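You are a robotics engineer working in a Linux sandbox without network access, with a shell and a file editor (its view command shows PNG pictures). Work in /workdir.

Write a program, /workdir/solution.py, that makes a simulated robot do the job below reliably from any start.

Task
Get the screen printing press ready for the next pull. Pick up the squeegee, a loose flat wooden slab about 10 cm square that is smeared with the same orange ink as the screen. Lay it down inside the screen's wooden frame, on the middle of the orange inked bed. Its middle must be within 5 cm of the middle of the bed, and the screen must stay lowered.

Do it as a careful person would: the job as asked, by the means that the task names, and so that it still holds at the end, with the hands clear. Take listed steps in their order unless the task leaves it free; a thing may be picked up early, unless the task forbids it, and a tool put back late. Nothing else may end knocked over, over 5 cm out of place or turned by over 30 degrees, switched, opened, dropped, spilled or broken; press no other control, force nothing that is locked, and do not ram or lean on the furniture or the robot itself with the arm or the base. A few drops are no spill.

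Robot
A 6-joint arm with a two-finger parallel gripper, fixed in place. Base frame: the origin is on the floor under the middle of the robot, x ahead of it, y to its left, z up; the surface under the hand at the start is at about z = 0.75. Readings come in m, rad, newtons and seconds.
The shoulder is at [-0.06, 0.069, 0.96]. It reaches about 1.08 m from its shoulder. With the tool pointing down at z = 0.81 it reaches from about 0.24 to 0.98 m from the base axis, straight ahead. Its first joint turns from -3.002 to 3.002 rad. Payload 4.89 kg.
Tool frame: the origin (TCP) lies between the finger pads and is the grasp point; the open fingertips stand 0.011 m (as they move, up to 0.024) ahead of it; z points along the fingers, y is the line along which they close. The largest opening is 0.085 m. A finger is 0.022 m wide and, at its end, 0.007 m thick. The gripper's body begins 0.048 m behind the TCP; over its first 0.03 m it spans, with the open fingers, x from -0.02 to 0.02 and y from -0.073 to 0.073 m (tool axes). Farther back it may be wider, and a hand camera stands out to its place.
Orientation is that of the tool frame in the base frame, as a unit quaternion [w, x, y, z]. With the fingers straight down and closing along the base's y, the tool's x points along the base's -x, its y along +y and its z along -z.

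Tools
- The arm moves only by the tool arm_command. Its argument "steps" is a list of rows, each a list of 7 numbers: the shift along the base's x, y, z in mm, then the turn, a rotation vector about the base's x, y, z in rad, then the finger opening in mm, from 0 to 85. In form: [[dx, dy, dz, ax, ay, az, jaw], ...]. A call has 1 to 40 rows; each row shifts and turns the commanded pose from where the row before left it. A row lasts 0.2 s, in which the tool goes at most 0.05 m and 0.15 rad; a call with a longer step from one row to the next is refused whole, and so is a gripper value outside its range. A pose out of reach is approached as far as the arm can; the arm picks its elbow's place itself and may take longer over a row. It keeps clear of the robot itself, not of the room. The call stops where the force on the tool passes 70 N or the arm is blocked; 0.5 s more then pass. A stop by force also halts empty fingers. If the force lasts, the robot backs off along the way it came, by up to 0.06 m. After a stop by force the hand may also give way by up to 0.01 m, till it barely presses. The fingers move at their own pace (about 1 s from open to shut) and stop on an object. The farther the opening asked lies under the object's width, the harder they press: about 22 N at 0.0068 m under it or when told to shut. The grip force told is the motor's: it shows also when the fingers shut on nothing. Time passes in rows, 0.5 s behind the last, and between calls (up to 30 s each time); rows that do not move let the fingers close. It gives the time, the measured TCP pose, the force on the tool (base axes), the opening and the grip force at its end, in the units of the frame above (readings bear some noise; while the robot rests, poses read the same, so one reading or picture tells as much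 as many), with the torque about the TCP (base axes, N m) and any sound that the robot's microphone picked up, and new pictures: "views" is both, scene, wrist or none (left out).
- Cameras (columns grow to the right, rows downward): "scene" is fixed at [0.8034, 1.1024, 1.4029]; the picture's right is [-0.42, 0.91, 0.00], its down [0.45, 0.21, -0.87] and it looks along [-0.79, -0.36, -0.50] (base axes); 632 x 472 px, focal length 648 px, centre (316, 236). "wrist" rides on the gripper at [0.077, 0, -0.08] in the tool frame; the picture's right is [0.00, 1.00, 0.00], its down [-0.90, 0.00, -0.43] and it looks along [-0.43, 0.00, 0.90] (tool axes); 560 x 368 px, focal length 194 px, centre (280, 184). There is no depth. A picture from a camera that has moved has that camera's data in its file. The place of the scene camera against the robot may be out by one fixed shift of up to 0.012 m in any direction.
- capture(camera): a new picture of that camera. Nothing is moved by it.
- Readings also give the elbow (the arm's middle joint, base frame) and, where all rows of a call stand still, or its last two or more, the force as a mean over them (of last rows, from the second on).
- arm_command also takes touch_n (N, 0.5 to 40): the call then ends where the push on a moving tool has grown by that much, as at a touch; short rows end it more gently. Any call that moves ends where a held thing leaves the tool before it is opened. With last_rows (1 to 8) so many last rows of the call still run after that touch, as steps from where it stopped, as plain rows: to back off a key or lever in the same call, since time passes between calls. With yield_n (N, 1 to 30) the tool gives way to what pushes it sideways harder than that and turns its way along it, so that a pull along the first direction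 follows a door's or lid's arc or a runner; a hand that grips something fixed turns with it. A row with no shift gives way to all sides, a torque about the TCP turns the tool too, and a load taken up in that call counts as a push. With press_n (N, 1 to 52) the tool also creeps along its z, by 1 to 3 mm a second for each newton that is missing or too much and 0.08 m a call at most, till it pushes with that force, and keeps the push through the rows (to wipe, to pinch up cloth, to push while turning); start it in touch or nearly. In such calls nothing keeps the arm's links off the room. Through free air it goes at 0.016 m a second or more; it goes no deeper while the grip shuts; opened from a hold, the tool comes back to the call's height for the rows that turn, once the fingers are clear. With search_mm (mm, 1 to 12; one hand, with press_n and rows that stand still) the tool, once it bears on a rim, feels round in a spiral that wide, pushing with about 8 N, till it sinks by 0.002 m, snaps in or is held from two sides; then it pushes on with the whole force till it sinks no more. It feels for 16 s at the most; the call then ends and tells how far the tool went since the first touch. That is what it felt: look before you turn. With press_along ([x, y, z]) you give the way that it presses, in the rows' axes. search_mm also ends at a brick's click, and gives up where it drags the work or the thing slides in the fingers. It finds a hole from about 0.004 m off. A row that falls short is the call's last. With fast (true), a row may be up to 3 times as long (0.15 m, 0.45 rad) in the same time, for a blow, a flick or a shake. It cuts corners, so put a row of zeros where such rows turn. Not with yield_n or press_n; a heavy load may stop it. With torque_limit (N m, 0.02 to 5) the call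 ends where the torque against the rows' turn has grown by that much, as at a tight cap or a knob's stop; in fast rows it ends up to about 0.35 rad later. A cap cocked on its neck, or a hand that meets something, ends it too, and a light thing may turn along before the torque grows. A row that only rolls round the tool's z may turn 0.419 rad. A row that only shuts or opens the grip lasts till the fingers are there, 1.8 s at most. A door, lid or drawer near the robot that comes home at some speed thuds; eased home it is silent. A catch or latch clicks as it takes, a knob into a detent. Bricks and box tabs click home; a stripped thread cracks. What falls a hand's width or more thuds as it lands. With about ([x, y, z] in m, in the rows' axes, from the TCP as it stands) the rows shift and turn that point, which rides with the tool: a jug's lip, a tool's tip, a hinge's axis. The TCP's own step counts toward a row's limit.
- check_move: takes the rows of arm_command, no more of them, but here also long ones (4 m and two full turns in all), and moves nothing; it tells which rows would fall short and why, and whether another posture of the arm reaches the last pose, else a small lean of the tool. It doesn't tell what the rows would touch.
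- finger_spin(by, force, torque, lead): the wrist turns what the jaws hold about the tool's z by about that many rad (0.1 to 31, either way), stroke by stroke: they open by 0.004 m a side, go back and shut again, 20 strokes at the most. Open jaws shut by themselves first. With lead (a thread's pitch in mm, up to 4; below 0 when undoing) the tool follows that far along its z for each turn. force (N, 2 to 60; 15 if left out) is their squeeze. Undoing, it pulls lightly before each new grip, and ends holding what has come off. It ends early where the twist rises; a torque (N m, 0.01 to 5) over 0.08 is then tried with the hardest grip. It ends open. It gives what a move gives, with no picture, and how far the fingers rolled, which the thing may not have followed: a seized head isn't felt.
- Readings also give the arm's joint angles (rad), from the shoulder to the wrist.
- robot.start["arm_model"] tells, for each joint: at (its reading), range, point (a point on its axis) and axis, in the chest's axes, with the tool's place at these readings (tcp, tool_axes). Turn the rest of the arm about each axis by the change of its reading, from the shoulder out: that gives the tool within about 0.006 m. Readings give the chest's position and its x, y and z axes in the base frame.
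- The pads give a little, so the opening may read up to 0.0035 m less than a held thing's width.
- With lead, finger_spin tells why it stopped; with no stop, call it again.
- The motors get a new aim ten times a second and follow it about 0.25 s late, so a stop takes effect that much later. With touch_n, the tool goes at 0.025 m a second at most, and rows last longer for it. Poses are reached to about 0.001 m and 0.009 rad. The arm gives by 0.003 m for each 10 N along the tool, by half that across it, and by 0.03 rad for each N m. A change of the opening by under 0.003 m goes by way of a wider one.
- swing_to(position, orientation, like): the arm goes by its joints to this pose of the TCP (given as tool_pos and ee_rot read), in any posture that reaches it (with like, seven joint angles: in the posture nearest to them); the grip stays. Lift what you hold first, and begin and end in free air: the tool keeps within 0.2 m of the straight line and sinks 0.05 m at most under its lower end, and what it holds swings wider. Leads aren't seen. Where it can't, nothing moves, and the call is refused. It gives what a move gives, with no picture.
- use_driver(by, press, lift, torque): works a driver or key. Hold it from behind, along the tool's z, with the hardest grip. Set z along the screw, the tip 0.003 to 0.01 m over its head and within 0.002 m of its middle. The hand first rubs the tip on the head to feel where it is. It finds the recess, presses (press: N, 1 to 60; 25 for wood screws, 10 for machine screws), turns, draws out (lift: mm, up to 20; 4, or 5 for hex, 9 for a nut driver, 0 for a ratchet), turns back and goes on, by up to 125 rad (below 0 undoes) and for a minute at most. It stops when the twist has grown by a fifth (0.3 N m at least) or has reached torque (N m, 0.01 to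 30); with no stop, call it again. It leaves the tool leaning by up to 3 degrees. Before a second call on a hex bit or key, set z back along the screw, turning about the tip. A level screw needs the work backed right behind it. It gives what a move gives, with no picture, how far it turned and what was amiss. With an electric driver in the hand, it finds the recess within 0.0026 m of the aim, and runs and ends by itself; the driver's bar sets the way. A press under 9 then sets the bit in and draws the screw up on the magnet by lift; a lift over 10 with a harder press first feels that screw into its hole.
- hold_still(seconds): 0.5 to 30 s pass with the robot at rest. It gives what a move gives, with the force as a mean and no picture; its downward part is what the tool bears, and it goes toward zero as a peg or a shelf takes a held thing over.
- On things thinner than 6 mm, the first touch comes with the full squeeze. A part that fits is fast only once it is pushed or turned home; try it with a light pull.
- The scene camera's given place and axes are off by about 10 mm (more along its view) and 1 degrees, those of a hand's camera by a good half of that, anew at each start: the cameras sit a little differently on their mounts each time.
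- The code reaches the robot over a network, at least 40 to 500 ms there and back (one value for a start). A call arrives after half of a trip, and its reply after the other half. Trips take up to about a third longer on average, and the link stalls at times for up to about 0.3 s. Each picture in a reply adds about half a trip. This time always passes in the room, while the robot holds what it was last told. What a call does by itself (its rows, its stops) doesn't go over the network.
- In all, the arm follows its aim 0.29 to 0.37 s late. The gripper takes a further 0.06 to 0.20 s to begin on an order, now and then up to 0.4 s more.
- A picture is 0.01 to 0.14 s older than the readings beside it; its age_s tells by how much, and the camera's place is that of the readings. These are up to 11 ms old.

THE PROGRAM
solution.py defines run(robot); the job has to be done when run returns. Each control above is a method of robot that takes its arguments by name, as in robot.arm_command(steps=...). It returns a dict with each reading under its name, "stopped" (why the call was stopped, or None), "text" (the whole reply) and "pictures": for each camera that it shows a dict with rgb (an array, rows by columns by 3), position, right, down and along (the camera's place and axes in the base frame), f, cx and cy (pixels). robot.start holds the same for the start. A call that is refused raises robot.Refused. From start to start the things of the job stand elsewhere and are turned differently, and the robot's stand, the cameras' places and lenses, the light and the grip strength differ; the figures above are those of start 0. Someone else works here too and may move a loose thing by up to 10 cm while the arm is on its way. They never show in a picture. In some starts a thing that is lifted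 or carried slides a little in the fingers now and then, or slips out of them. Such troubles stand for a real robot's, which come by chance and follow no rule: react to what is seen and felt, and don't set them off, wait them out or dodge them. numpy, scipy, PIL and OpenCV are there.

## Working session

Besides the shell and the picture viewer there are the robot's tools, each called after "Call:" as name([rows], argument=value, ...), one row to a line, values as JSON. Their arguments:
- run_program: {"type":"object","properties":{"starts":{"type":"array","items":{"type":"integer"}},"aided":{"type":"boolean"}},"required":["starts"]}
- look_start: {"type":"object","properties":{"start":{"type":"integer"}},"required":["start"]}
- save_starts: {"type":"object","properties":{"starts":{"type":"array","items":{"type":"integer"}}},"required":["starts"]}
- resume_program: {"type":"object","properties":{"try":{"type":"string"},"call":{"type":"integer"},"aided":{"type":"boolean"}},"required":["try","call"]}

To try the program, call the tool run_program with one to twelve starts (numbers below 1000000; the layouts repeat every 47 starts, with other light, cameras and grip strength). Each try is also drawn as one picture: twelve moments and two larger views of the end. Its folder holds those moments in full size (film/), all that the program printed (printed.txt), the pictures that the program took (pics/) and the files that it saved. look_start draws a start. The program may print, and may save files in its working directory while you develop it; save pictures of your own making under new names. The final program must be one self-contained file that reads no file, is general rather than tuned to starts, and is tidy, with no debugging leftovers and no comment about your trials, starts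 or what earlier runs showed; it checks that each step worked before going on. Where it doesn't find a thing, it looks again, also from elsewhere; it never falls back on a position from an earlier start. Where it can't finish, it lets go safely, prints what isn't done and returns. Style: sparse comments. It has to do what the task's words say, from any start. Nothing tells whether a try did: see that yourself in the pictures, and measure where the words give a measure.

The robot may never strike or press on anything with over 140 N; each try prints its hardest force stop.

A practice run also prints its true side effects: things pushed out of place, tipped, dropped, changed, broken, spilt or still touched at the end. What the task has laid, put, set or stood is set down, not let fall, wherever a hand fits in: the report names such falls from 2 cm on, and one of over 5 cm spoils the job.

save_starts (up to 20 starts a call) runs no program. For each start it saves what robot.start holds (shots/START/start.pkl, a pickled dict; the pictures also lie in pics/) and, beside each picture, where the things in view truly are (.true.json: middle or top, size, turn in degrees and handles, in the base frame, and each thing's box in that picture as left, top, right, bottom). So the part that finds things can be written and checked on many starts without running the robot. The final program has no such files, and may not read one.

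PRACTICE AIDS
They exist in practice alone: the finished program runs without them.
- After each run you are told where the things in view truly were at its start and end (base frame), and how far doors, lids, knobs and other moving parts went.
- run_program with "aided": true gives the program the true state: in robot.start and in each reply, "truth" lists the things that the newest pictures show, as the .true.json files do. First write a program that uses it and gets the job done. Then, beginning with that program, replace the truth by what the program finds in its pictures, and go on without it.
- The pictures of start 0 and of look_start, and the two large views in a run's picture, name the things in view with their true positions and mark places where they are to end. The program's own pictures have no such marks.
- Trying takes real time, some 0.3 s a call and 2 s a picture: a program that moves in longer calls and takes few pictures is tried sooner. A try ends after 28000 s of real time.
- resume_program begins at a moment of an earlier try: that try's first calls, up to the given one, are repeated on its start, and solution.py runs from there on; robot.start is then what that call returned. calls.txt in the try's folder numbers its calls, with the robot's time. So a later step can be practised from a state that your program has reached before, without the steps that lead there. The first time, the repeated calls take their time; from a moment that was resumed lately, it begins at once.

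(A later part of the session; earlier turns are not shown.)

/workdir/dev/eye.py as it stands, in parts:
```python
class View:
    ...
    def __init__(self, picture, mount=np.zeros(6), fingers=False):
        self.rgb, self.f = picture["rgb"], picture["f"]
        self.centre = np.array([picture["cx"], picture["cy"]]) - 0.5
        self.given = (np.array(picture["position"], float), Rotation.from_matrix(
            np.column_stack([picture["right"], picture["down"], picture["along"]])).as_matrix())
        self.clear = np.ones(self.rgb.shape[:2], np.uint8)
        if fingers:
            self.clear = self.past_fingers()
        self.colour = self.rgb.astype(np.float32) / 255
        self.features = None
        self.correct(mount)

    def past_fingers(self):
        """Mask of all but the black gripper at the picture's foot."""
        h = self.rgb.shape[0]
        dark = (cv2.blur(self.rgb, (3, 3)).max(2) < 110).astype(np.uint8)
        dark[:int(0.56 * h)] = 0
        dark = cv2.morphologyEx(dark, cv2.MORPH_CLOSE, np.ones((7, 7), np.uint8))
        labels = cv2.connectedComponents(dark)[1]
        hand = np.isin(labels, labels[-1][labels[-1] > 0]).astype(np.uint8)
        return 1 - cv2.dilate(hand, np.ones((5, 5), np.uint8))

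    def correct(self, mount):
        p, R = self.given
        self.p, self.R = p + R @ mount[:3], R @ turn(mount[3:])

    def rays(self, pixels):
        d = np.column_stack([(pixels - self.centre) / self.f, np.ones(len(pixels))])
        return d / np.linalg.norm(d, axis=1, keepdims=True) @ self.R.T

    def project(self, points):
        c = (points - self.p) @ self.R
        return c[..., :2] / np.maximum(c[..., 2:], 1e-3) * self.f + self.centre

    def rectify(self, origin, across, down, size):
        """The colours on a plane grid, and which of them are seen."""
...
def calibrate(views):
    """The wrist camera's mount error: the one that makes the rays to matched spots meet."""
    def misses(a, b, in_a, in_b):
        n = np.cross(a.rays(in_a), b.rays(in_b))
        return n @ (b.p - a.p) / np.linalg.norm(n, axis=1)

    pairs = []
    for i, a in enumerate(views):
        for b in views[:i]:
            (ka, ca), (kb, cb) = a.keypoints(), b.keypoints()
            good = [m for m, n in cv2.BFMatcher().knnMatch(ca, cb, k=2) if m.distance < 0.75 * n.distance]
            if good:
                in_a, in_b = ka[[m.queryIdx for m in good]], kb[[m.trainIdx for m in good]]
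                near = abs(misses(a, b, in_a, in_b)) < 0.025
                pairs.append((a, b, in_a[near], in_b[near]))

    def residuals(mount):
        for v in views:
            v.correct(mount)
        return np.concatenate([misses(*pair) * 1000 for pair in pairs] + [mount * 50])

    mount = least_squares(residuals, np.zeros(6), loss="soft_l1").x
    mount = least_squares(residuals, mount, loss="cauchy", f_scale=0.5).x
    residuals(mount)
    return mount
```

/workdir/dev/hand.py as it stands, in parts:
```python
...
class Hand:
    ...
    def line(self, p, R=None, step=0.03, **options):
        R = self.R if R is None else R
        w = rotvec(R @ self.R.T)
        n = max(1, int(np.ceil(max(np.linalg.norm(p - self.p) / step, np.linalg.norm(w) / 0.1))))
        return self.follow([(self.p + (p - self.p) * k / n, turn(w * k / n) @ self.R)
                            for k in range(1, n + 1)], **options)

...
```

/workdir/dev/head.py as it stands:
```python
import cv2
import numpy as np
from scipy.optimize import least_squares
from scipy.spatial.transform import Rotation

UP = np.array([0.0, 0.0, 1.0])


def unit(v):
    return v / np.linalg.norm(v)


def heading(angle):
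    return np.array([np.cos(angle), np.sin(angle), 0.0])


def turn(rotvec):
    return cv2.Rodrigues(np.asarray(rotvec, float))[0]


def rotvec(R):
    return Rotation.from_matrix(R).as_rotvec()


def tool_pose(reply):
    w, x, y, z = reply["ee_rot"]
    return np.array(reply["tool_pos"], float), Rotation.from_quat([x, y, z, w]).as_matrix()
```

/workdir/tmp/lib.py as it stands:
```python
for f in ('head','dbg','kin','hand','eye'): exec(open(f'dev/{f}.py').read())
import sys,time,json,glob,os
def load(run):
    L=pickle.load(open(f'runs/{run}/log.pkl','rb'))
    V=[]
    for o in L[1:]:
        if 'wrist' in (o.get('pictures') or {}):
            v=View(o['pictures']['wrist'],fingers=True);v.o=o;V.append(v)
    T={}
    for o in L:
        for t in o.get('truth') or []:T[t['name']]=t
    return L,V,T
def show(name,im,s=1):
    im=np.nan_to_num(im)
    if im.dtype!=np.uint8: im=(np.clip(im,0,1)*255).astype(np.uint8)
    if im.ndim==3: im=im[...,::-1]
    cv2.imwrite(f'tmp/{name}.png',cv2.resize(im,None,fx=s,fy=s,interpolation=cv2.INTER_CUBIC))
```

```bash
cd /workdir
python3 - <<'E'
s=open('dev/eye.py').read()
a=s.index('    def past_fingers');b=s.index('    def correct')
s=s[:a]+s[b:]
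s=s.replace('''        if fingers:
            self.clear = self.past_fingers()
''','''        if fingers:
            outline = np.array(FINGER_OUTLINE + [(-u, v) for u, v in FINGER_OUTLINE[::-1]])
            cv2.fillPoly(self.clear, [np.int32(outline * self.f + self.centre)], 0)
''')
s='''

# Half of what the open gripper hides in a wrist picture, in focal lengths from its centre.
FINGER_OUTLINE = [(-1.6, 1.1), (-1.6, 0.72), (-0.95, 0.42), (-0.55, 0.12), (-0.27, 0.12), (-0.27, 0.68)]
'''+s
open('dev/eye.py','w').write(s)
E
cat > tmp/t7.py <<'E'
exec(open('tmp/lib.py').read())
import warnings;warnings.simplefilter('ignore')
D={};tiles=[];masks=[]
for run in sorted(glob.glob('runs/008_*'))+['runs/005_start4','runs/005_start11']:
    run=run[5:]
    if not os.path.exists(f'runs/{run}/log.pkl'): continue
    L,V,T=load(run);t0=time.time();m=calibrate(V);D[run]=m;print(run,m,round(time.time()-t0,1))
    masks.append(V[0].colour*(0.6+0.4*V[0].clear[...,None])+0.15*(1-V[0].clear[...,None]))
    t=T['squeegee'];c=np.array(t['centre']);ex=heading(np.radians(t['yaw']));ey=np.cross(UP,ex)
    if t['tilt']<2 and run!='008_start12':
        S=[]
        for v in V:
            im,ok=v.rectify(c+UP*0.009-0.06*ex-0.06*ey,ex*.001,ey*.001,(121,121));im[~ok]=np.nan;S.append(im)
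        tiles.append(np.nanmedian(S,0))
pickle.dump(D,open('tmp/mounts.pkl','wb'))
M=np.nanmean(tiles,0);prof=np.nanmean(M[:,18:103],1)*255
for k in range(10,110,2): print(k-60,prof[k].round().astype(int),end=' ')
a=np.hstack(tiles+[M]);a=cv2.resize(np.nan_to_num(a),(1680,int(1680*121/a.shape[1])),interpolation=cv2.INTER_CUBIC)
b=np.vstack([np.hstack([x[150:] for x in masks[k:k+3]]) for k in (0,3,6)])
show('a',np.vstack([a,b]))
E
python3 tmp/t7.py
```

```text
008_start0 [ 0.0081  0.0043  0.0012  0.0048 -0.0041  0.0104] 1.1
008_start12 [-0.0081 -0.0007  0.0048 -0.0019 -0.0032 -0.0036] 1.3
008_start14 [ 0.0058  0.0065 -0.0017 -0.005   0.0039  0.0017] 1.1
008_start2 [-0.0054 -0.002   0.0096 -0.0147 -0.0022 -0.0055] 1.1
008_start20 [ 0.0057 -0.0032  0.007   0.0056 -0.0008 -0.0065] 1.4
008_start21 [-0.     -0.002   0.0084  0.0004  0.0084  0.0013] 1.1
008_start25 [ 0.0048  0.0032  0.0099 -0.0047  0.0021  0.0003] 1.3
008_start27 [-0.0011 -0.0033  0.0083  0.0103 -0.0068  0.0008] 0.9
008_start3 [ 0.006   0.0049  0.0067  0.0099 -0.0067  0.0004] 1.3
008_start6 [-0.0025 -0.0044  0.0082 -0.0042  0.0136  0.0003] 0.9
005_start4 [-0.0034  0.0009 -0.0017 -0.0022  0.0044 -0.007 ] 1.3
005_start11 [-0.     -0.0006  0.0052 -0.0024  0.0023 -0.0026] 1.1
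-50 [146  99  42] -48 [139  92  39] -46 [143  94  43] -44 [152 100  49] -42 [163 104  48] -40 [174 108  43] -38 [179 109  38] -36 [182 110  36] -34 [184 112  37] -32 [183 111  37] -30 [182 111  38] -28 [181 110  38] -26 [181 112  40] -24 [175 110  40] -22 [171 110  41] -20 [172 113  46] -18 [171 115  48] -16 [171 117  50] -14 [171 118  50] -12 [170 118  50] -10 [169 118  50] -8 [167 115  48] -6 [167 115  46] -4 [170 116  45] -2 [169 116  44] 0 [170 117  45] 2 [169 117  45] 4 [168 116  46] 6 [169 117  47] 8 [173 119  45] 10 [179 121  40] 12 [186 124  35] 14 [199 131  28] 16 [211 138  21] 18 [216 141  19] 20 [214 139  20] 22 [208 136  23] 24 [204 133  27] 26 [205 133  35] 28 [200 125  34] 30 [192 111  26] 32 [195 108  24] 34 [206 113  26] 36 [216 121  32] 38 [220 125  33] 40 [216 126  30] 42 [207 125  28] 44 [197 125  37] 46 [187 125  48] 48 [177 125  53] 
```

View /workdir/tmp/a.png

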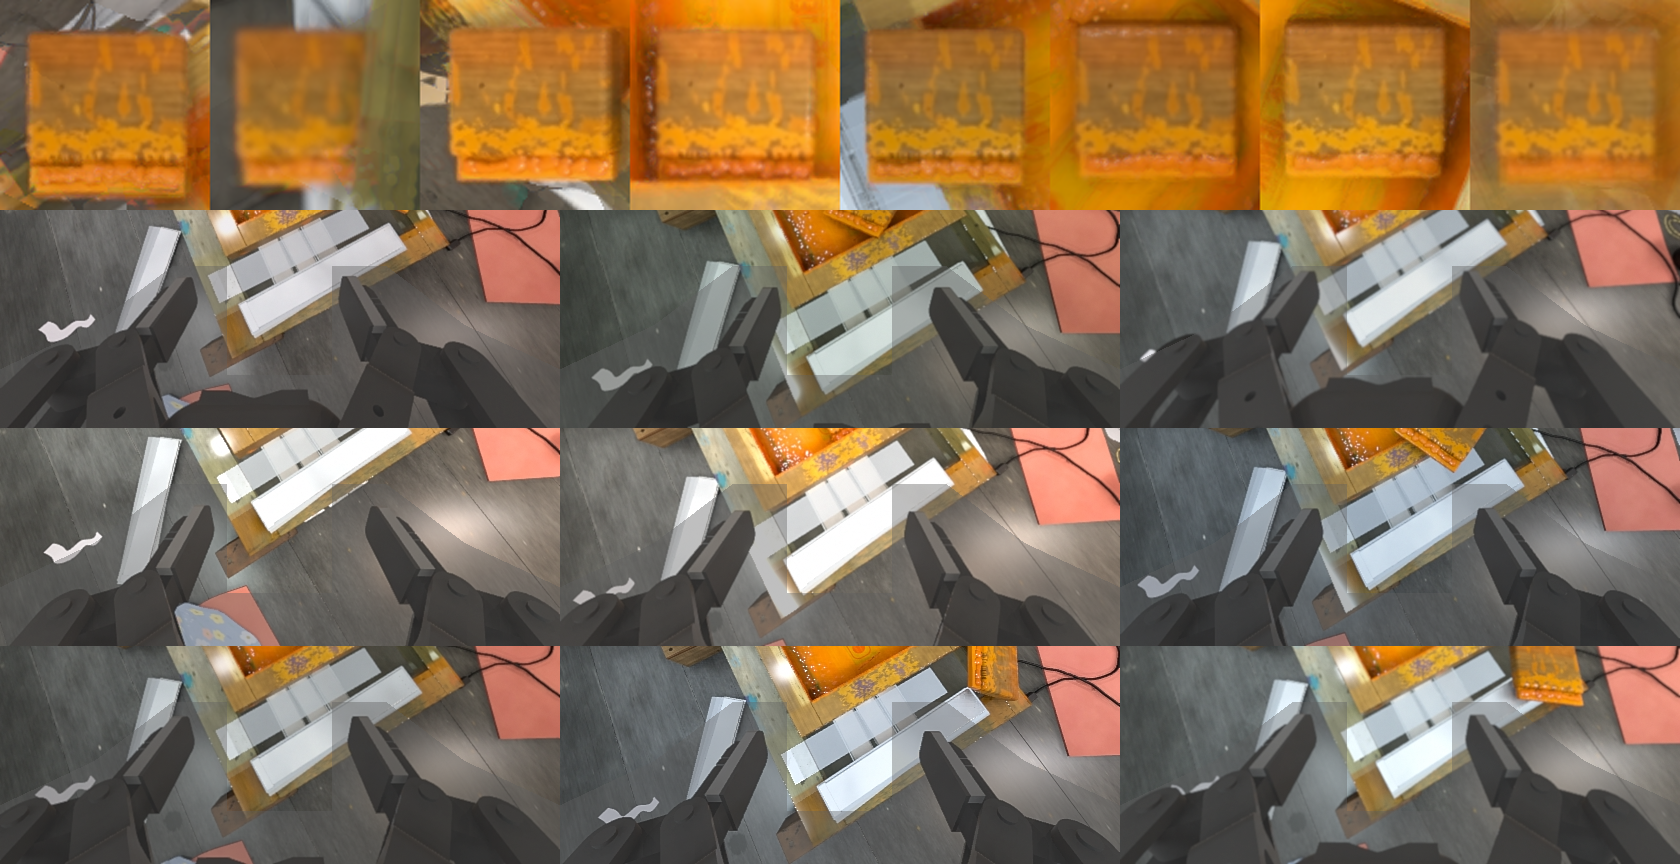

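```bash
cd /workdir; python3 - <<'E'
s=open('dev/eye.py').read()
a=s.index('    def misses');b=s.index('    pairs = []')
s=s[:a]+'''    def misses(a, b, in_a, in_b):
        ra, rb, base = a.rays(in_a), b.rays(in_b), b.p - a.p
        na, nb = np.cross(base, ra), np.cross(base, rb)
        return (na * rb).sum(1) / np.sqrt((na ** 2 + nb ** 2).sum(1)) * a.f

'''+s[b:]
s=s.replace("< 0.025","< 12").replace("misses(*pair) * 1000","misses(*pair)").replace("f_scale=0.5","f_scale=0.3").replace("mount * 50","mount * 30")
open('dev/eye.py','w').write(s)
E
cat > dev/slab.py <<'E'


# The squeegee's own axes: origin amid the handle's upper face, y toward the blade, z up.
LENGTH, HANDLE, BLADE, THICK, STEP = 0.094, 0.076, 0.015, 0.018, 0.006
# Its colours across that face: y in mm, red, green, blue.
STRIPES = np.array([(-35, 176, 108, 38), (-26, 184, 112, 37), (-19, 181, 111, 39), (-13, 171, 112, 45),
                    (-7, 171, 118, 50), (14, 168, 116, 46), (18, 180, 122, 39), (24, 214, 140, 19),
                    (28, 214, 140, 19), (32, 203, 133, 28), (35, 202, 130, 34), (38, 190, 108, 24),
                    (45, 220, 122, 32), (49, 218, 130, 24)], float)


def tones(colour):
    """Brightness, redness and yellowness; white glare leaves the last two nearly alone."""
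    return colour @ np.array([[0.3, 1.0, 0.0], [0.0, -1.0, 1.0], [0.0, 0.0, -1.0]], np.float32)


def stripes(y):
    return tones(np.stack([np.interp(y * 1000, STRIPES[:, 0], STRIPES[:, k]) / 255 for k in (1, 2, 3)], -1))


class Slab:
    """A pose of the squeegee."""

    def __init__(self, p, R):
        self.p, self.R = p, R

    @property
    def middle(self):
        return self.p + self.R @ [0, BLADE / 2, -THICK / 2]

    @property
    def tilt(self):
        return np.arccos(np.clip(self.R[2, 2], -1, 1))

    def moved(self, x):
        return Slab(self.p + self.R @ x[:3], self.R @ turn(x[3:]))


def candidates(views, centre, heights, span, count):
    """Places where the views, laid on level planes, show the squeegee's stripes."""
    cell, half = 0.003, 22
    n = int(2 * span / cell)
    grid = np.stack(np.meshgrid(*[np.arange(-half, half + 1) * cell] * 2), -1)
    yaws = np.radians(np.arange(0, 360, 12))
    kernels = []
    for yaw in yaws:
        x, y = grid @ heading(yaw)[:2], grid @ heading(yaw + np.pi / 2)[:2]
        inside = ((abs(x) < 0.043) & (y > -0.035) & (y < 0.048)).astype(np.float32)
        pattern = stripes(y)
        pattern = (pattern - pattern[inside > 0].mean(0)) * inside[..., None]
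        kernels.append((inside / inside.sum(), np.float32(pattern / np.sqrt((pattern ** 2).sum() * inside.sum()))))
    usual = stripes(np.linspace(-0.035, 0.048, 30)).mean(0)
    found = []
    for z in heights:
        origin = np.array([centre[0] - span, centre[1] - span, z])
        layers = [v.rectify(origin, heading(0) * cell, heading(np.pi / 2) * cell, (n, n)) for v in views]
        seen = np.float32([m for _, m in layers])[..., None]
        stack = tones(np.array([c for c, _ in layers]))
        mean = (stack * seen).sum(0) / np.maximum(seen.sum(0), 1)
        power = (mean ** 2).sum(-1)
        best, best_yaw = np.full((n, n), -1.0), np.zeros((n, n))
        for yaw, (inside, pattern) in zip(yaws, kernels):
            level = cv2.filter2D(mean, -1, inside)
            spread = cv2.filter2D(power, -1, inside) - (level ** 2).sum(-1)
            match = sum(cv2.filter2D(mean[..., k], -1, pattern[..., k]) for k in range(3))
            score = match / np.sqrt(np.maximum(spread, 0) + 0.03 ** 2)
            score -= 2 * np.maximum(np.linalg.norm(level - usual, axis=-1) - 0.12, 0)
            best_yaw[score > best] = yaw
            best = np.maximum(best, score)
        for i, j in np.argwhere((best == cv2.dilate(best, np.ones((15, 15)))) & (best > 0.3)):
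            R = turn(UP * best_yaw[i, j])
            found.append((best[i, j], Slab(origin + [j * cell, i * cell, 0], R)))
    picked = []
    for score, slab in sorted(found, key=lambda f: -f[0]):
        if all(np.linalg.norm(slab.p - s.p) > 0.03 or slab.R[:, 0] @ s.R[:, 0] < 0.8 for s in picked):
            slab.score = score
            picked.append(slab)
    return picked[:count]


FACE_CELL = 0.00125
FACE_X, FACE_Y = np.arange(-35, 36) * FACE_CELL, np.arange(-28, 40) * FACE_CELL
FACE_PATTERN = stripes(FACE_Y)[:, None, :].repeat(len(FACE_X), 1).astype(np.float32)
ON_HANDLE = FACE_Y < HANDLE / 2 - 0.003


def face(view, slab):
    """The squeegee's upper side as one view shows it, and a weight that leaves out glare and fingers."""
    ex, ey, ez = slab.R.T
    corner = slab.p + FACE_X[0] * ex + FACE_Y[0] * ey
    size = (len(FACE_X), len(FACE_Y))
    colour, seen = view.rectify(corner, ex * FACE_CELL, ey * FACE_CELL, size)
    beads = view.rectify(corner - ez * STEP / 2, ex * FACE_CELL, ey * FACE_CELL, size)[0]
    colour[FACE_Y > HANDLE / 2] = beads[FACE_Y > HANDLE / 2]
    weight = seen * np.clip((0.55 - colour[..., 2]) / 0.2, 0, 1) * ((view.p - slab.p) @ ez > 0.03)
    return tones(colour), np.float32(weight)


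def band(image, weight, fine, coarse):
    """Weighted band-pass of a patch, scaled to unit power."""
    def smooth(sigma):
        return (cv2.GaussianBlur(image * weight[..., None], (0, 0), sigma)
                / (cv2.GaussianBlur(weight, (0, 0), sigma)[..., None] + 1e-4))
    low = smooth(coarse) if coarse else (image * weight[..., None]).sum((0, 1)) / (weight.sum() + 1e-4)
    detail = (smooth(fine) - low) * weight[..., None]
    return detail / np.sqrt((detail ** 2).sum() / (weight.mean() + 1e-4) + 1e-4)


def refine(views, slab, blurs=(3.0, 1.5, 0.8)):
    """Fit the pose so that the views agree on the smears and show the stripes where they belong."""
    for blur in blurs:
        start = slab
        used = [(v, w) for v in views for w in [face(v, start)[1]] if w.mean() > 0.4]
        if len(used) < 2:
            return None
        patterns = [band(FACE_PATTERN, w, blur, None) for _, w in used]
        on_top = [w * ON_HANDLE[:, None] for _, w in used]
        total = sum(on_top)[..., None] + 1e-3
        skip = 2 if blur > 1 else 1

        def residuals(x):
            faces = [face(v, start.moved(x))[0] for v, _ in used]
            smears = [band(f, w, blur, 4 * blur) for f, w in zip(faces, on_top)]
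            common = sum(smears) / total
            parts = [s - common * w[..., None] for s, w in zip(smears, on_top)]
            parts += [0.7 * (band(f, w, blur, None) - p) for f, (_, w), p in zip(faces, used, patterns)]
            return np.array(parts)[:, ::skip, ::skip].ravel()

        x, steps = np.zeros(6), np.array([0.0004] * 3 + [0.01] * 3) * blur
        for _ in range(5):
            r = residuals(x)
            J = np.column_stack([(residuals(x + d) - residuals(x - d)) / 2 for d in np.diag(steps)])
            move = np.clip(np.linalg.solve(J.T @ J + 1e-5 * np.eye(6), -J.T @ r), -4, 4)
            x += min((move * k for k in (1, 2, 4)), key=lambda m: (residuals(x + m * steps) ** 2).sum()) * steps
            if abs(move).max() < 0.1:
                break
        slab = start.moved(x)
    return slab


def likeness(view, slab):
    """How well a view shows the stripes at this pose, from -1 to 1; None if it can't tell."""
    image, weight = face(view, slab)
    if weight.mean() < 0.4:
        return None
    return float((band(image, weight, 1.5, None) * band(FACE_PATTERN, weight, 1.5, None)).sum() / weight.mean())
E
sed -i "s/('head','dbg','kin','hand','eye')/('head','dbg','kin','hand','eye','slab')/" tmp/lib.py
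cat > tmp/t8.py <<'E'
exec(open('tmp/lib.py').read())
D={}
for run in sorted(glob.glob('runs/008_*'))+['runs/005_start4','runs/005_start11']:
    run=run[5:]
    if not os.path.exists(f'runs/{run}/log.pkl'): continue
    L,V,T=load(run);m=calibrate(V);D[run]=m;t=T['squeegee'];c=np.array(t['centre']);ex=heading(np.radians(t['yaw']));ey=np.cross(UP,ex)
    t0=time.time();C=candidates(V,np.array(T['inked screen bed']['top'])+[0.05,-0.15,0],np.arange(0.765,0.9,0.02),0.36,3);t1=time.time()
    print(run,m[:3],[(round(float(s.score),2),int(np.linalg.norm(s.middle-c)*1000)) for s in C],'%.1f'%(t1-t0),end=' ')
    s=refine(V,C[0])
    if s is None: print('none');continue
    d=(s.middle-c)*1000
    print('%.1f'%(time.time()-t1),'err %.1f %.1f %.1f'%(d@ex,d@ey,d[2]),'yaw %.1f'%((np.degrees(np.arctan2(s.R[1,0],s.R[0,0]))-t['yaw']+180)%360-180),'tilt %.1f/%d'%(np.degrees(s.tilt),t['tilt']),[None if l is None else round(l,2) for l in [likeness(v,s) for v in V]])
pickle.dump(D,open('tmp/mounts.pkl','wb'))
E
python3 tmp/t8.py
```

```text
008_start0 [0.008  0.0042 0.0012] [(0.79, 199), (0.76, 25), (0.76, 234)] 10.2 1.3 err 160.9 -132.6 -17.7 yaw -39.5 tilt 11.2/0 [0.85, None, None, None, 0.8, 0.83]
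008_start12 [-0.0082 -0.0006  0.0047] [(0.8, 7), (0.79, 174), (0.73, 205)] 10.1 7.5 err -11.5 0.2 5.4 yaw 0.8 tilt 34.0/0 [0.88, 0.76, 0.73, 0.6, 0.8, 0.81]
008_start14 [ 0.0058  0.0064 -0.0017] [(0.79, 269), (0.77, 280), (0.66, 383)] 15.4 4.2 err 118.4 -241.4 81.6 yaw -86.8 tilt 21.5/1 [0.77, 0.75, 0.78, None, 0.81, 0.74]
008_start2 [-0.0054 -0.002   0.0094] [(0.85, 25), (0.81, 129), (0.79, 78)] 14.4 3.1 err 4.0 0.2 -0.6 yaw -1.4 tilt 1.1/0 [0.89, None, 0.9, 0.9, 0.71, 0.9]
008_start20 [ 0.0057 -0.0032  0.0069] [(0.81, 149), (0.77, 28), (0.74, 73)] 12.5 3.2 err -100.4 -137.8 15.3 yaw -96.8 tilt 5.8/0 [0.83, 0.82, 0.84, None, 0.78, 0.81]
008_start21 [ 0.     -0.0019  0.0081] [(0.82, 21), (0.74, 223), (0.73, 254)] 13.1 2.6 err 1.6 0.1 -0.9 yaw -1.0 tilt 1.2/0 [0.88, 0.84, 0.9, 0.88, 0.89, 0.86]
008_start25 [0.0048 0.0031 0.0099] [(0.82, 31), (0.79, 173), (0.79, 15)] 14.6 4.8 err 0.8 0.8 -0.2 yaw -0.9 tilt 1.9/0 [0.88, 0.89, 0.88, 0.82, 0.8, 0.88]
008_start27 [-0.001  -0.0032  0.0081] [(0.79, 286), (0.75, 350), (0.72, 358)] 15.8 3.4 err 224.1 177.1 1.7 yaw 36.4 tilt 1.0/23 [0.84, 0.75, None, None, 0.8, 0.82]
008_start3 [0.0061 0.0048 0.0066] [(0.82, 38), (0.8, 299), (0.77, 326)] 15.0 2.1 err 2.0 -0.4 -1.1 yaw -1.4 tilt 10.9/8 [0.86, 0.88, None, None, 0.7, None]
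008_start6 [-0.0024 -0.0043  0.0081] [(0.81, 278), (0.78, 299), (0.75, 22)] 15.6 2.4 err 84.0 -281.6 0.8 yaw -74.9 tilt 5.4/21 [None, None, 0.85, None, 0.82, 0.83]
005_start4 [-0.0034  0.0009 -0.0017] [(0.86, 31), (0.81, 15), (0.79, 160)] 15.3 5.2 err 0.4 -0.8 0.5 yaw 0.2 tilt 1.9/0 [0.88, 0.89, 0.88, 0.89, 0.87, 0.82, 0.88]
005_start11 [-0.     -0.0005  0.0051] [(0.79, 290), (0.78, 264), (0.77, 303)] 14.7 1.6 err 177.2 -219.1 85.6 yaw -76.5 tilt 6.1/11 [0.86, None, None, None, 0.82, 0.81, None]
```

```bash
cd /workdir; cat > tmp/t9.py <<'E'
exec(open('tmp/lib.py').read())
import warnings;warnings.simplefilter('ignore')
D=pickle.load(open('tmp/mounts.pkl','rb'));tiles=[];row=[]
for run in ['005_start4','008_start25','008_start21','008_start2','008_start20','008_start0']:
    L,V,T=load(run)
    for v in V:v.correct(D[run])
    t=T['squeegee'];c=np.array(t['centre']);R=turn(UP*np.radians(t['yaw']));s=Slab(c-R@[0,0.0075,-0.009],R);S=[]
    for v in V:
        im,ok=v.rectify(s.p-0.06*R[:,0]-0.055*R[:,1],R[:,0]*.0005,R[:,1]*.0005,(241,241))
        if run in('008_start0','008_start2'): row.append(im*ok[...,None])
        im[~ok]=np.nan;S.append(im)
    tiles.append(np.nan_to_num(np.nanmedian(S,0)))
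for t in tiles+row: cv2.rectangle(t,(26,34),(214,186),(0,1,1));cv2.line(t,(26,216),(214,216),(0,1,1))
show('a',np.vstack([np.hstack(tiles),np.hstack(row[:6]),np.hstack(row[6:])]),1.2)
E
python3 tmp/t9.py
```

```text
(no output)
```

View /workdir/tmp/a.png

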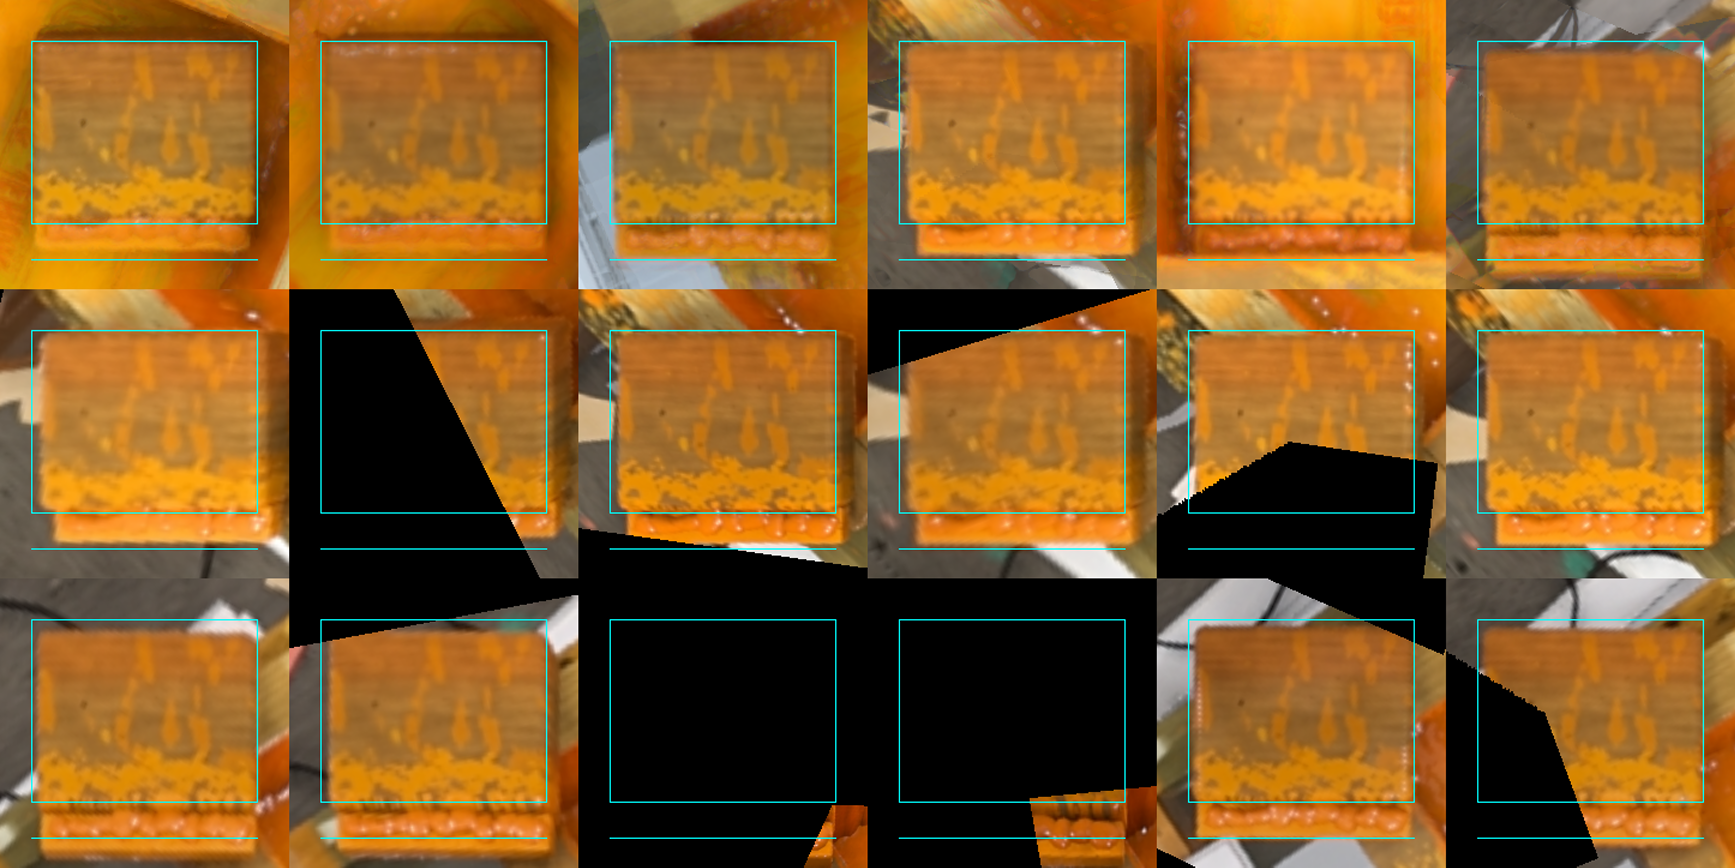

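```bash
cd /workdir; cat > dev/press.py <<'E'


# The press's own axes: origin amid the bed, y along it toward the hinges, z up.
OPENING, RAIL, WALL = np.array([0.098, 0.143]), 0.031, 0.034
BED_HEIGHT = 0.084


def inkiness(colour):
    red = colour[..., 0] + 0.03
    return np.clip((colour[..., 0] - colour[..., 1]) / red, 0, 1) * np.clip((colour[..., 0] - colour[..., 2]) / red, 0, 1) ** 2


def find_frame(views, guess, away):
    """Middle of the bed and the frame's turn, from the rim where ink gives way to wood; None if not seen."""
    cell, n = 0.004, 140
    origin = guess + [-cell * n / 2, -cell * n / 2, WALL]
    layers = [v.rectify(origin, heading(0) * cell, heading(np.pi / 2) * cell, (n, n)) for v in views]
    ink = np.float32(sum(inkiness(c) * m for c, m in layers) / np.maximum(sum(m * 1.0 for _, m in layers), 1))
    grid = np.stack(np.meshgrid(*[np.arange(-56, 57) * cell] * 2), -1)
    best = (-1, None)
    for yaw in away - np.pi / 2 + np.radians(np.arange(-90, 90, 3)):
        out = np.maximum(abs(grid @ heading(yaw)[:2]) - OPENING[0], abs(grid @ heading(yaw + np.pi / 2)[:2]) - OPENING[1])
        inner, rail = (out < 0) & (out > -0.02), (out > 0) & (out < 0.02)
        score = cv2.filter2D(ink, -1, inner / inner.sum() - rail / rail.sum(), borderType=cv2.BORDER_CONSTANT)
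        i, j = np.unravel_index(score.argmax(), score.shape)
        if score[i, j] > best[0]:
            best = score[i, j], np.array([origin[0] + j * cell, origin[1] + i * cell, origin[2], yaw])

    t = np.linspace(-0.9, 0.9, 40)
    rim = np.vstack([np.column_stack(side) for s in (-1, 1) for side in
                     ((s + 0 * t, t, 0 * t), (t, s + 0 * t, 0 * t))]) * [*OPENING, 0]
    outward = np.repeat([[-1, 0, 0], [0, -1, 0], [1, 0, 0], [0, 1, 0]], len(t), 0)
    inks = [np.dstack([inkiness(v.colour), v.clear]).astype(np.float32) for v in views]

    def contrast(x, reach):
        offsets = np.array([-1, -0.5, 0.5, 1])[:, None, None] * reach
        points = x[:3] + (rim + outward * offsets) @ turn(UP * x[3]).T
        steps = []
        for v, image in zip(views, inks):
            s = cv2.remap(image, v.project(points).astype(np.float32), None, cv2.INTER_LINEAR)
            steps.append((s[:2, :, 0].mean(0) - s[2:, :, 0].mean(0))[s[..., 1].min(0) > 0.99])
        steps = np.concatenate(steps)
        return steps.sum() / max(len(steps), len(rim))

    x = best[1]
    for reach in (0.008, 0.003):
        simplex = x + np.vstack([np.zeros(4), np.diag([reach, reach, reach, 6 * reach])])
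        x = minimize(lambda y: -contrast(y, reach), x, method="Nelder-Mead",
                     options={"initial_simplex": simplex, "xatol": 2e-4, "fatol": 1e-4}).x
    print('frame',best[0],contrast(x,0.005))
    return (x[:3] - WALL * UP, x[3]) if contrast(x, 0.005) > 0.08 else None
E
sed -i "s/import least_squares/import least_squares, minimize/" dev/head.py
sed -i "s/'eye','slab')/'eye','slab','press')/" tmp/lib.py
cat > tmp/t10.py <<'E'
exec(open('tmp/lib.py').read())
D=pickle.load(open('tmp/mounts.pkl','rb'))
for run in D:
    L,V,T=load(run)
    for v in V:v.correct(D[run])
    b=np.array(T['inked screen bed']['top']);t0=time.time()
    r=find_frame(V,b+[0.05,-0.06,0.01],np.arctan2(b[1],b[0]-.06))
    print(run,(r[0]-b)*1000,np.degrees(r[1]).round(2),round(time.time()-t0,1),'chest',L[0]['chest position'])
E
python3 tmp/t10.py | paste - -
```

```text
frame 0.24395269 0.29231414	008_start0 [ 0.0075 -2.0248 -0.6886] -0.1 0.3 chest [0.0002, -0.0001, 0.9598]
frame 0.25555235 0.2841786	008_start12 [-1.0298 -1.558   1.1607] 0.31 0.4 chest [-0.0, -0.0001, 0.9599]
frame 0.24909654 0.27579126	008_start14 [ 0.2003 -1.0461  0.0321] 0.05 0.3 chest [-0.0001, -0.0001, 0.9599]
frame 0.24386072 0.27587223	008_start2 [-0.1798 -2.0892 -0.0008] 0.25 0.3 chest [-0.0001, 0.0001, 0.9601]
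frame 0.25930867 0.31893334	008_start20 [ 0.0834 -1.5423 -0.6887] 0.11 0.3 chest [0.0002, -0.0001, 0.9599]
frame 0.23553036 0.25843534	008_start21 [-0.9127 -0.0819  0.0825] -89.86 0.4 chest [-0.0001, 0.0, 0.9601]
frame 0.25479782 0.29999885	008_start25 [-0.4142 -1.5469  0.1043] 0.08 0.3 chest [0.0, -0.0, 0.96]
frame 0.26154837 0.3115909	008_start27 [-0.2706 -1.496   0.4864] -0.1 0.4 chest [0.0001, -0.0, 0.9599]
frame 0.24981521 0.28868926	008_start3 [ 0.4574 -0.9932 -0.5951] -0.08 0.3 chest [-0.0001, 0.0001, 0.9599]
frame 0.2629999 0.29877046	008_start6 [-0.615  -2.3077  0.8886] -0.02 0.4 chest [-0.0001, 0.0, 0.96]
frame 0.25915286 0.31569296	005_start4 [ 0.05   -1.9074  0.6355] 0.14 0.4 chest [-0.0, 0.0001, 0.9599]
frame 0.26170072 0.32235804	005_start11 [-0.0601 -1.8462  0.0137] -0.03 0.4 chest [0.0, -0.0, 0.9599]
```

```bash
cd /workdir; cat > tmp/t11.py <<'E'
exec(open('tmp/lib.py').read())
import warnings;warnings.simplefilter('ignore')
D=pickle.load(open('tmp/mounts.pkl','rb'));ref=None
for run in ['005_start4','008_start25','008_start21','008_start2','008_start20','008_start0','008_start14']:
    L,V,T=load(run)
    for v in V:v.correct(D[run])
    t=T['squeegee'];c=np.array(t['centre']);R=turn(UP*np.radians(t['yaw']));s=Slab(c-R@[0,0.0075,-0.009],R);S=[]
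    for v in V:
        im,ok=v.rectify(s.p-0.06*R[:,0]-0.055*R[:,1],R[:,0]*.00025,R[:,1]*.00025,(481,481));g=im[...,0]-im[...,2];g=g-cv2.GaussianBlur(g,(0,0),16);S.append((v,g,ok))
    if ref is None: ref=np.mean([g for v,g,ok in S[:5]],0)[100:350,90:390]
    A=[];B=[];out=[]
    for v,g,ok in S:
        if ok[100:350,90:390].mean()<0.9: continue
        m=cv2.matchTemplate(g,ref,cv2.TM_CCOEFF_NORMED);i,j=np.unravel_index(m.argmax(),m.shape);d=np.array([j-90,i-100])*.25
        w=R.T@(v.p-s.p);w=w[:2]/w[2];out.append(f'{d} {w.round(2)} {m.max():.2f}');A+=[[1,0,-w[0]],[0,1,-w[1]]];B+=list(d)
    x=np.linalg.lstsq(np.array(A),np.array(B))[0];print(run,t['yaw'],'fit',x.round(1),'world',(R@[*x[:2],0]).round(1),'res',np.std(np.array(A)@x-B).round(2));print('   ',' | '.join(out))
E
python3 tmp/t11.py
```

```text
005_start4 -21.0 fit [-0.1 -0.4  0.7] world [-0.2 -0.3  0. ] res 0.1
    [0. 0.] [-0.09 -0.62] 0.99 | [0.25 0.  ] [-0.51 -0.41] 0.99 | [0. 0.] [-0.29 -0.6 ] 0.99 | [ 0.   -0.25] [-0.25 -0.28] 0.99 | [0.   0.25] [-0.   -0.55] 0.99 | [-0.25 -0.25] [ 0.17 -0.28] 0.98
008_start25 -39.0 fit [-0.4  0.2  0.6] world [-0.1  0.4  0. ] res 0.14
    [-0.25  0.75] [ 0.08 -0.66] 0.98 | [-0.5  0.5] [-0.24 -0.45] 0.99 | [-0.5  0.5] [ 0.25 -0.55] 0.99 | [-0.5  0. ] [ 0.37 -0.03] 0.84 | [-0.5  0.5] [ 0.29 -0.33] 0.98
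008_start21 25.0 fit [ 0.   0.2 -0.4] world [-0.   0.2  0. ] res 0.13
    [0.   0.25] [-0.06  0.55] 0.99 | [0.25 0.25] [0.35 0.47] 0.99 | [0.  0.5] [0.02 0.15] 0.98 | [0.25 0.25] [0.04 0.2 ] 0.98 | [0. 0.] [-0.07 -0.21] 0.98 | [-0.25  0.25] [-0.12  0.12] 0.99
008_start2 -135.0 fit [0.3 0.2 0. ] world [-0.  -0.4  0. ] res 0.0
    [0.25 0.25] [ 1.22 -0.27] 0.95 | [0.25 0.25] [ 0.79 -0.14] 0.97 | [0.25 0.25] [ 0.85 -0.16] 0.96 | [0.25 0.25] [ 0.86 -0.04] 0.99
008_start20 -179.0 fit [-0.3 -0.6 -0.2] world [0.3 0.6 0. ] res 0.05
    [-0.25 -0.5 ] [0.34 0.49] 0.92 | [-0.25 -0.5 ] [0.42 0.14] 0.98 | [-0.25 -0.5 ] [0.12 0.5 ] 0.97 | [-0.5 -0.5] [-0.25  0.21] 0.96 | [-0.25 -0.5 ] [-0.    0.39] 0.96
008_start0 124.0 fit [ 0.1  0.7 -0.8] world [-0.6 -0.3  0. ] res 0.09
    [0.25 1.25] [0.21 0.93] 0.96 | [0.5 1.5] [0.59 0.86] 0.97 | [0.25 0.75] [0.17 0.15] 0.98
008_start14 174.0 fit [-0.7  0.2 -0.8] world [ 0.6 -0.2  0. ] res 0.18
    [0.25 0.5 ] [0.83 0.3 ] 0.55 | [0.   0.25] [0.93 0.02] 0.50 | [-0.5   0.25] [0.64 0.18] 0.71 | [0.   0.25] [0.55 0.18] 0.83
```

```bash
cd /workdir
cat > tmp/t12.py <<'E'
exec(open('tmp/lib.py').read())
import warnings;warnings.simplefilter('ignore')
D=pickle.load(open('tmp/mounts.pkl','rb'));S=[];ref=None
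for run in ['005_start4','008_start25','008_start21','008_start2','008_start20','008_start0']:
    L,V,T=load(run)
    for v in V:v.correct(D[run])
    t=T['squeegee'];c=np.array(t['centre']);R=turn(UP*np.radians(t['yaw']));s=Slab(c-R@[0,0.0075,-0.009],R)
    for v in V:
        im,ok=v.rectify(s.p-0.06*R[:,0]-0.055*R[:,1],R[:,0]*.00025,R[:,1]*.00025,(481,481));g=im[...,0]-im[...,2]
        if ok[80:370,60:420].mean()<1 or im[80:370,60:420,2].mean()>0.2: continue
        S.append(g/g[80:370,60:420].mean())
hp=lambda g:g-cv2.GaussianBlur(g,(0,0),16)
ref=hp(np.mean(S,0))[90:360,70:410];A=[];sh=[]
for g in S:
    W=np.float32([[1,0,70],[0,1,90]]);cc,W=cv2.findTransformECC(ref,hp(g),W,cv2.MOTION_EUCLIDEAN,(3,50,1e-5));sh.append((cc,*(W[:,2]-[70,90])/4))
    W[:,2]-=W[:,:2]@[70,90]
    if cc>0.95:A.append(cv2.warpAffine(g,W,(481,481),flags=cv2.INTER_LINEAR|cv2.WARP_INVERSE_MAP))
print(len(S),len(A),np.mean(sh,0))
M=cv2.GaussianBlur(np.median(A,0),(0,0),1.5)
G=M[220-34*4:220+34*4+1:8,240-42*4:240+42*4+1:8];lo,hi=np.percentile(G,[1,99.5]);Q=np.clip(np.round((G-lo)/(hi-lo)*9),0,9).astype(int)
txt='\n'.join(''.join(map(str,r)) for r in Q);open('tmp/smears.txt','w').write(txt);print(Q.shape,lo,hi);print(txt)
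E
python3 tmp/t12.py
python3 - <<'E'
txt=open('/workdir/tmp/smears.txt').read()
open('/workdir/dev/slab.py','w').write('''

# The squeegee's own axes: origin amid the handle's upper face, y toward the blade, z up.
LENGTH, HANDLE, BLADE, THICK, STEP = 0.094, 0.076, 0.015, 0.018, 0.006
# How thickly that face is smeared with ink, 2 mm to a digit, the blade's side last.
SMEARS = np.float32([list(row) for row in """
'''+txt+'''
""".split()])
FACE_CELL = 0.001
FACE = cv2.warpAffine(SMEARS, np.eye(2, 3) * 2, (2 * SMEARS.shape[1] - 1, 2 * SMEARS.shape[0] - 1),
                      flags=cv2.INTER_CUBIC, borderMode=cv2.BORDER_REPLICATE)
FACE_MIDDLE = (np.array(FACE.shape[::-1]) - 1) / 2


class Slab:
    """A pose of the squeegee."""

    def __init__(self, p, R):
        self.p, self.R = p, R
        self.middle = p + R @ [0, BLADE / 2, -THICK / 2]
        self.tilt = np.arccos(np.clip(R[2, 2], -1, 1))

    def moved(self, x):
        return Slab(self.p + self.R @ x[:3], self.R @ turn(x[3:]))


def face(view, slab):
    """The inkiness of the handle's face in one view, and a weight that leaves out glare and fingers."""
    ex, ey, ez = slab.R.T
    corner = slab.p - FACE_CELL * (FACE_MIDDLE[0] * ex + FACE_MIDDLE[1] * ey)
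    colour, seen = view.rectify(corner, ex * FACE_CELL, ey * FACE_CELL, FACE.shape[::-1])
    facing = unit(view.p - slab.p) @ ez > 0.35 and (slab.p - view.p) @ view.R[:, 2] > 0.05
    glare = np.clip((0.7 - colour[..., 2]) / 0.25, 0, 1) * (seen & facing)
    return colour[..., 0] - colour[..., 2], np.float32(glare)


def detail(image, weight, blur):
    """Weighted band-pass of a patch, at unit power."""
    fine, coarse = (cv2.GaussianBlur(image * weight, (0, 0), s) / (cv2.GaussianBlur(weight, (0, 0), s) + 1e-4)
                    for s in (blur, 2 + 2 * blur))
    passed = (fine - coarse) * weight
    return passed / np.sqrt((passed ** 2).sum() + 1e-6)


def likeness(view, slab):
    """How well a view shows the smears at this pose, up to 1; None if it can't tell."""
    image, weight = face(view, slab)
    if weight.mean() < 0.5:
        return None
    return float((detail(image, weight, 1.2) * detail(FACE, weight, 1.2)).sum())


def refine(views, slab, blurs=(3.0, 1.8, 1.0)):
    """Gauss-Newton fit of the pose to the smears in these views, coarse to fine."""
    for blur in blurs:
        used = [(v, w, detail(FACE, w, blur)) for v in views for w in [face(v, slab)[1]] if w.mean() > 0.4]
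        if not used:
            break

        def residuals(pose):
            return np.concatenate([(detail(face(v, pose)[0], w, blur) - ink).ravel() * w.mean() for v, w, ink in used])

        steps = np.array([0.0004, 0.0004, 0.001, 0.03, 0.03, 0.01]) * blur
        r = residuals(slab)
        for _ in range(6):
            J = np.column_stack([residuals(slab.moved(d / 2)) - residuals(slab.moved(-d / 2)) for d in np.diag(steps)])
            move = np.clip(np.linalg.solve(J.T @ J + 1e-4 * np.eye(6), -J.T @ r), -3, 3)
            r, slab = min(((residuals(s), s) for s in (slab.moved(move * steps * k) for k in (0, 1, 2))),
                          key=lambda tried: tried[0] @ tried[0])
            if abs(move).max() < 0.1:
                break
    return slab


def candidates(view, centre, heights, count=6):
    """Level poses at which one view roughly shows the smears, best first."""
    cell, n = 0.003, 256
    grid = np.float32(np.stack(np.meshgrid(*[np.fft.fftfreq(n, 1 / n) * cell] * 2), -1))
    yaws = np.radians(np.arange(0, 360, 7.5))
    pattern = detail(FACE, np.ones_like(FACE), 2.5)
    kernels = [cv2.remap(pattern, np.float32(grid @ turn(UP * yaw)[:2, :2] / FACE_CELL + FACE_MIDDLE), None,
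                         cv2.INTER_LINEAR) for yaw in yaws]
    spectra = np.conj(fft.rfft2(np.float32([k / np.linalg.norm(k) for k in kernels])))
    disc = np.float32(np.linalg.norm(np.indices((27, 27)) - 13, axis=0) < 13)
    found = []
    for z in heights:
        origin = np.array([centre[0] - cell * n / 2, centre[1] - cell * n / 2, z])
        colour, seen = view.rectify(origin, heading(0) * cell, heading(np.pi / 2) * cell, (n, n))
        ink = colour[..., 0] - colour[..., 2]
        passed = np.clip(cv2.GaussianBlur(ink, (0, 0), 0.7) - cv2.GaussianBlur(ink, (0, 0), 2.4), -0.07, 0.07) * seen
        scores = fft.irfft2(spectra * fft.rfft2(passed))
        best = scores.max(0) / np.sqrt(cv2.filter2D(passed ** 2, -1, disc) + 0.02)
        best *= cv2.filter2D(np.float32(seen & (ink > 0.15)), -1, disc / disc.sum()) > 0.6
        for i, j in np.argwhere((best == cv2.dilate(best, np.ones((9, 9)))) & (best > 0.3)):
            found.append((best[i, j], Slab(origin + [j * cell, i * cell, 0], turn(UP * yaws[scores[:, i, j].argmax()]))))
    picked = []
    for _, slab in sorted(found, key=lambda f: -f[0]):
        if all(np.linalg.norm(view.project(slab.p) - view.project(s.p)) > 10 or slab.R[:, 0] @ s.R[:, 0] < 0.9
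               for s in picked):
            picked.append(slab)
            if len(picked) == count:
                break
    return picked
''')
E
sed -i "s/^from scipy.optimize/from scipy import fft\nfrom scipy.optimize/" dev/head.py
cat > tmp/t8.py <<'E'
exec(open('tmp/lib.py').read())
D=pickle.load(open('tmp/mounts.pkl','rb'))
for run in D:
    L,V,T=load(run);out=[];t0=time.time();fp=0
    for v in V:
        v.correct(D[run]);t=[x for x in v.o['truth'] if x['name']=='squeegee'] or [T['squeegee']];t=t[0];c=np.array(t['centre'])
        C=candidates(v,np.array(T['inked screen bed']['top'])+[0.05,-0.15,0],np.arange(0.765,0.91,0.02))
        r='-'
        for k,s in enumerate(C):
            s=refine([v],s);l=likeness(v,s) or 0;e=np.linalg.norm(s.middle-c)
            if e<0.03 and abs((np.degrees(np.arctan2(s.R[1,0],s.R[0,0]))-t['yaw']+180)%360-180)<15:
                if r=='-':r=f'#{k} {l:.2f} {e*1000:.0f}mm {np.degrees(s.tilt):.0f}'
            else: fp=max(fp,l)
        out.append(r)
    print(run,t['tilt'],' | '.join(out),'fp %.2f'%fp,'%.1fs'%((time.time()-t0)/len(V)))
E
python3 tmp/t8.py
```

```text
20 16 [ 0.9556  0.0285 -0.0516]
(35, 43) 0.7019587326049804 1.564697895050049
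1222222222222322222233222222223333322122222
2222222222223333223344333233334454332234432
2333333332333333223455433222234565533345432
2333333333333333333466433222234666643345432
2233333333333333333466533333334666653345433
2233333333333333333466533332234556654344333
2222233333333333333456543332233334554444333
3222223333333333333456643333333333455433333
3322222222222222223456643333333323466433322
4422112222222222223335542222222222355322222
5421111111111222224333432222222222344222111
5421111111111111124422221122211222233221111
5421111111111111123321111112111232111111111
5421111111111111233211111122111342111111111
5421111111111111343111111122111232111111111
5421000000111111343111111233111232111111111
5531000001111111233111111243111221111111111
5531000011111012232100001244211221100000000
5531000012111013442100001354212443210000000
4531000012211113552000001354212555310000000
3321000001212224542000001455312455410000000
1210000001113434541000001455311355420000000
0100000000013433431100001355311355420000000
0010000000002222442221111243211245520110000
0111111110000111343443321122100135421122111
1232111221000001234566654211100145411244433
4443212221111011123677886322222356311355555
6544433322111111134578997545555675312455566
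7666775333334443356778888778888887644555556
6889997566555556788888888889999999876676556
6889998788787656899988776788988888877887677
6767899877899777899877765456777754577887787
7645899864578888998766665335788632467876677
7656899852345678876544455656787434666755577
6678887642223467764432456777765346766655557
008_start0 0 #0 0.97 2mm 2 | #0 0.98 3mm 1 | - | - | #0 0.98 1mm 2 | #1 0.98 1mm 2 fp 0.49 2.0s
008_start12 0 #0 0.96 2mm 21 | #0 0.96 0mm 21 | - | - | #0 0.96 1mm 2 | #0 0.95 4mm 4 fp 0.50 2.5s
008_start14 1 - | - | - | #0 0.77 14mm 2 | #0 0.90 5mm 2 | #0 0.84 9mm 2 fp 0.53 2.2s
008_start2 0 #0 0.96 1mm 1 | - | #0 0.97 2mm 0 | #0 0.96 2mm 1 | #0 0.98 0mm 0 | #0 0.98 0mm 1 fp 0.49 2.1s
008_start20 0 #0 0.92 4mm 0 | #0 0.96 3mm 1 | #0 0.96 2mm 0 | #0 0.97 2mm 1 | #0 0.96 3mm 3 | #0 0.95 2mm 0 fp 0.48 2.2s
008_start21 0 #0 0.98 1mm 0 | #0 0.98 1mm 1 | #0 0.97 1mm 3 | #0 0.97 2mm 1 | #0 0.96 1mm 0 | #0 0.97 0mm 2 fp 0.50 2.6s
008_start25 0 #0 0.86 10mm 0 | #0 0.99 0mm 0 | #0 0.98 1mm 1 | #0 0.97 2mm 2 | #0 0.90 9mm 5 | #0 0.96 3mm 2 fp 0.52 3.9s
008_start27 23 - | - | - | - | - | - fp 0.77 4.1s
008_start3 8 #0 0.65 26mm 6 | - | - | - | - | - fp 0.73 3.9s
008_start6 21 - | - | - | - | - | - fp 0.70 3.9s
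005_start4 0 #0 0.98 1mm 0 | #0 0.98 0mm 0 | #0 0.90 10mm 1 | #0 0.98 0mm 1 | #0 0.98 1mm 0 | #0 0.96 1mm 1 | #0 0.98 2mm 0 fp 0.51 3.5s
005_start11 11 - | - | - | - | - | - | #2 0.86 17mm 12 fp 0.55 3.9s
```

```bash
cd /workdir; cat > tmp/t13.py <<'E'
exec(open('tmp/lib.py').read())
D=pickle.load(open('tmp/mounts.pkl','rb'));rows=[]
for run in ['008_start3','008_start6','008_start27','005_start11']:
    L,V,T=load(run);row=[]
    t=T['squeegee'];c=np.array(t['centre']);R=turn(UP*np.radians(t['yaw']));s=Slab(c-R@[0,0.0075,-0.009],R)
    for v in V[-6:]:
        v.correct(D[run]);im,ok=v.rectify(s.p-0.07*R[:,0]-0.065*R[:,1],R[:,0]*.0005,R[:,1]*.0005,(280,280));row.append(im*(0.4+0.6*ok[...,None]))
    rows.append(np.hstack(row))
show('a',np.vstack(rows),1)
E
python3 tmp/t13.py
```

```text
(no output)
```

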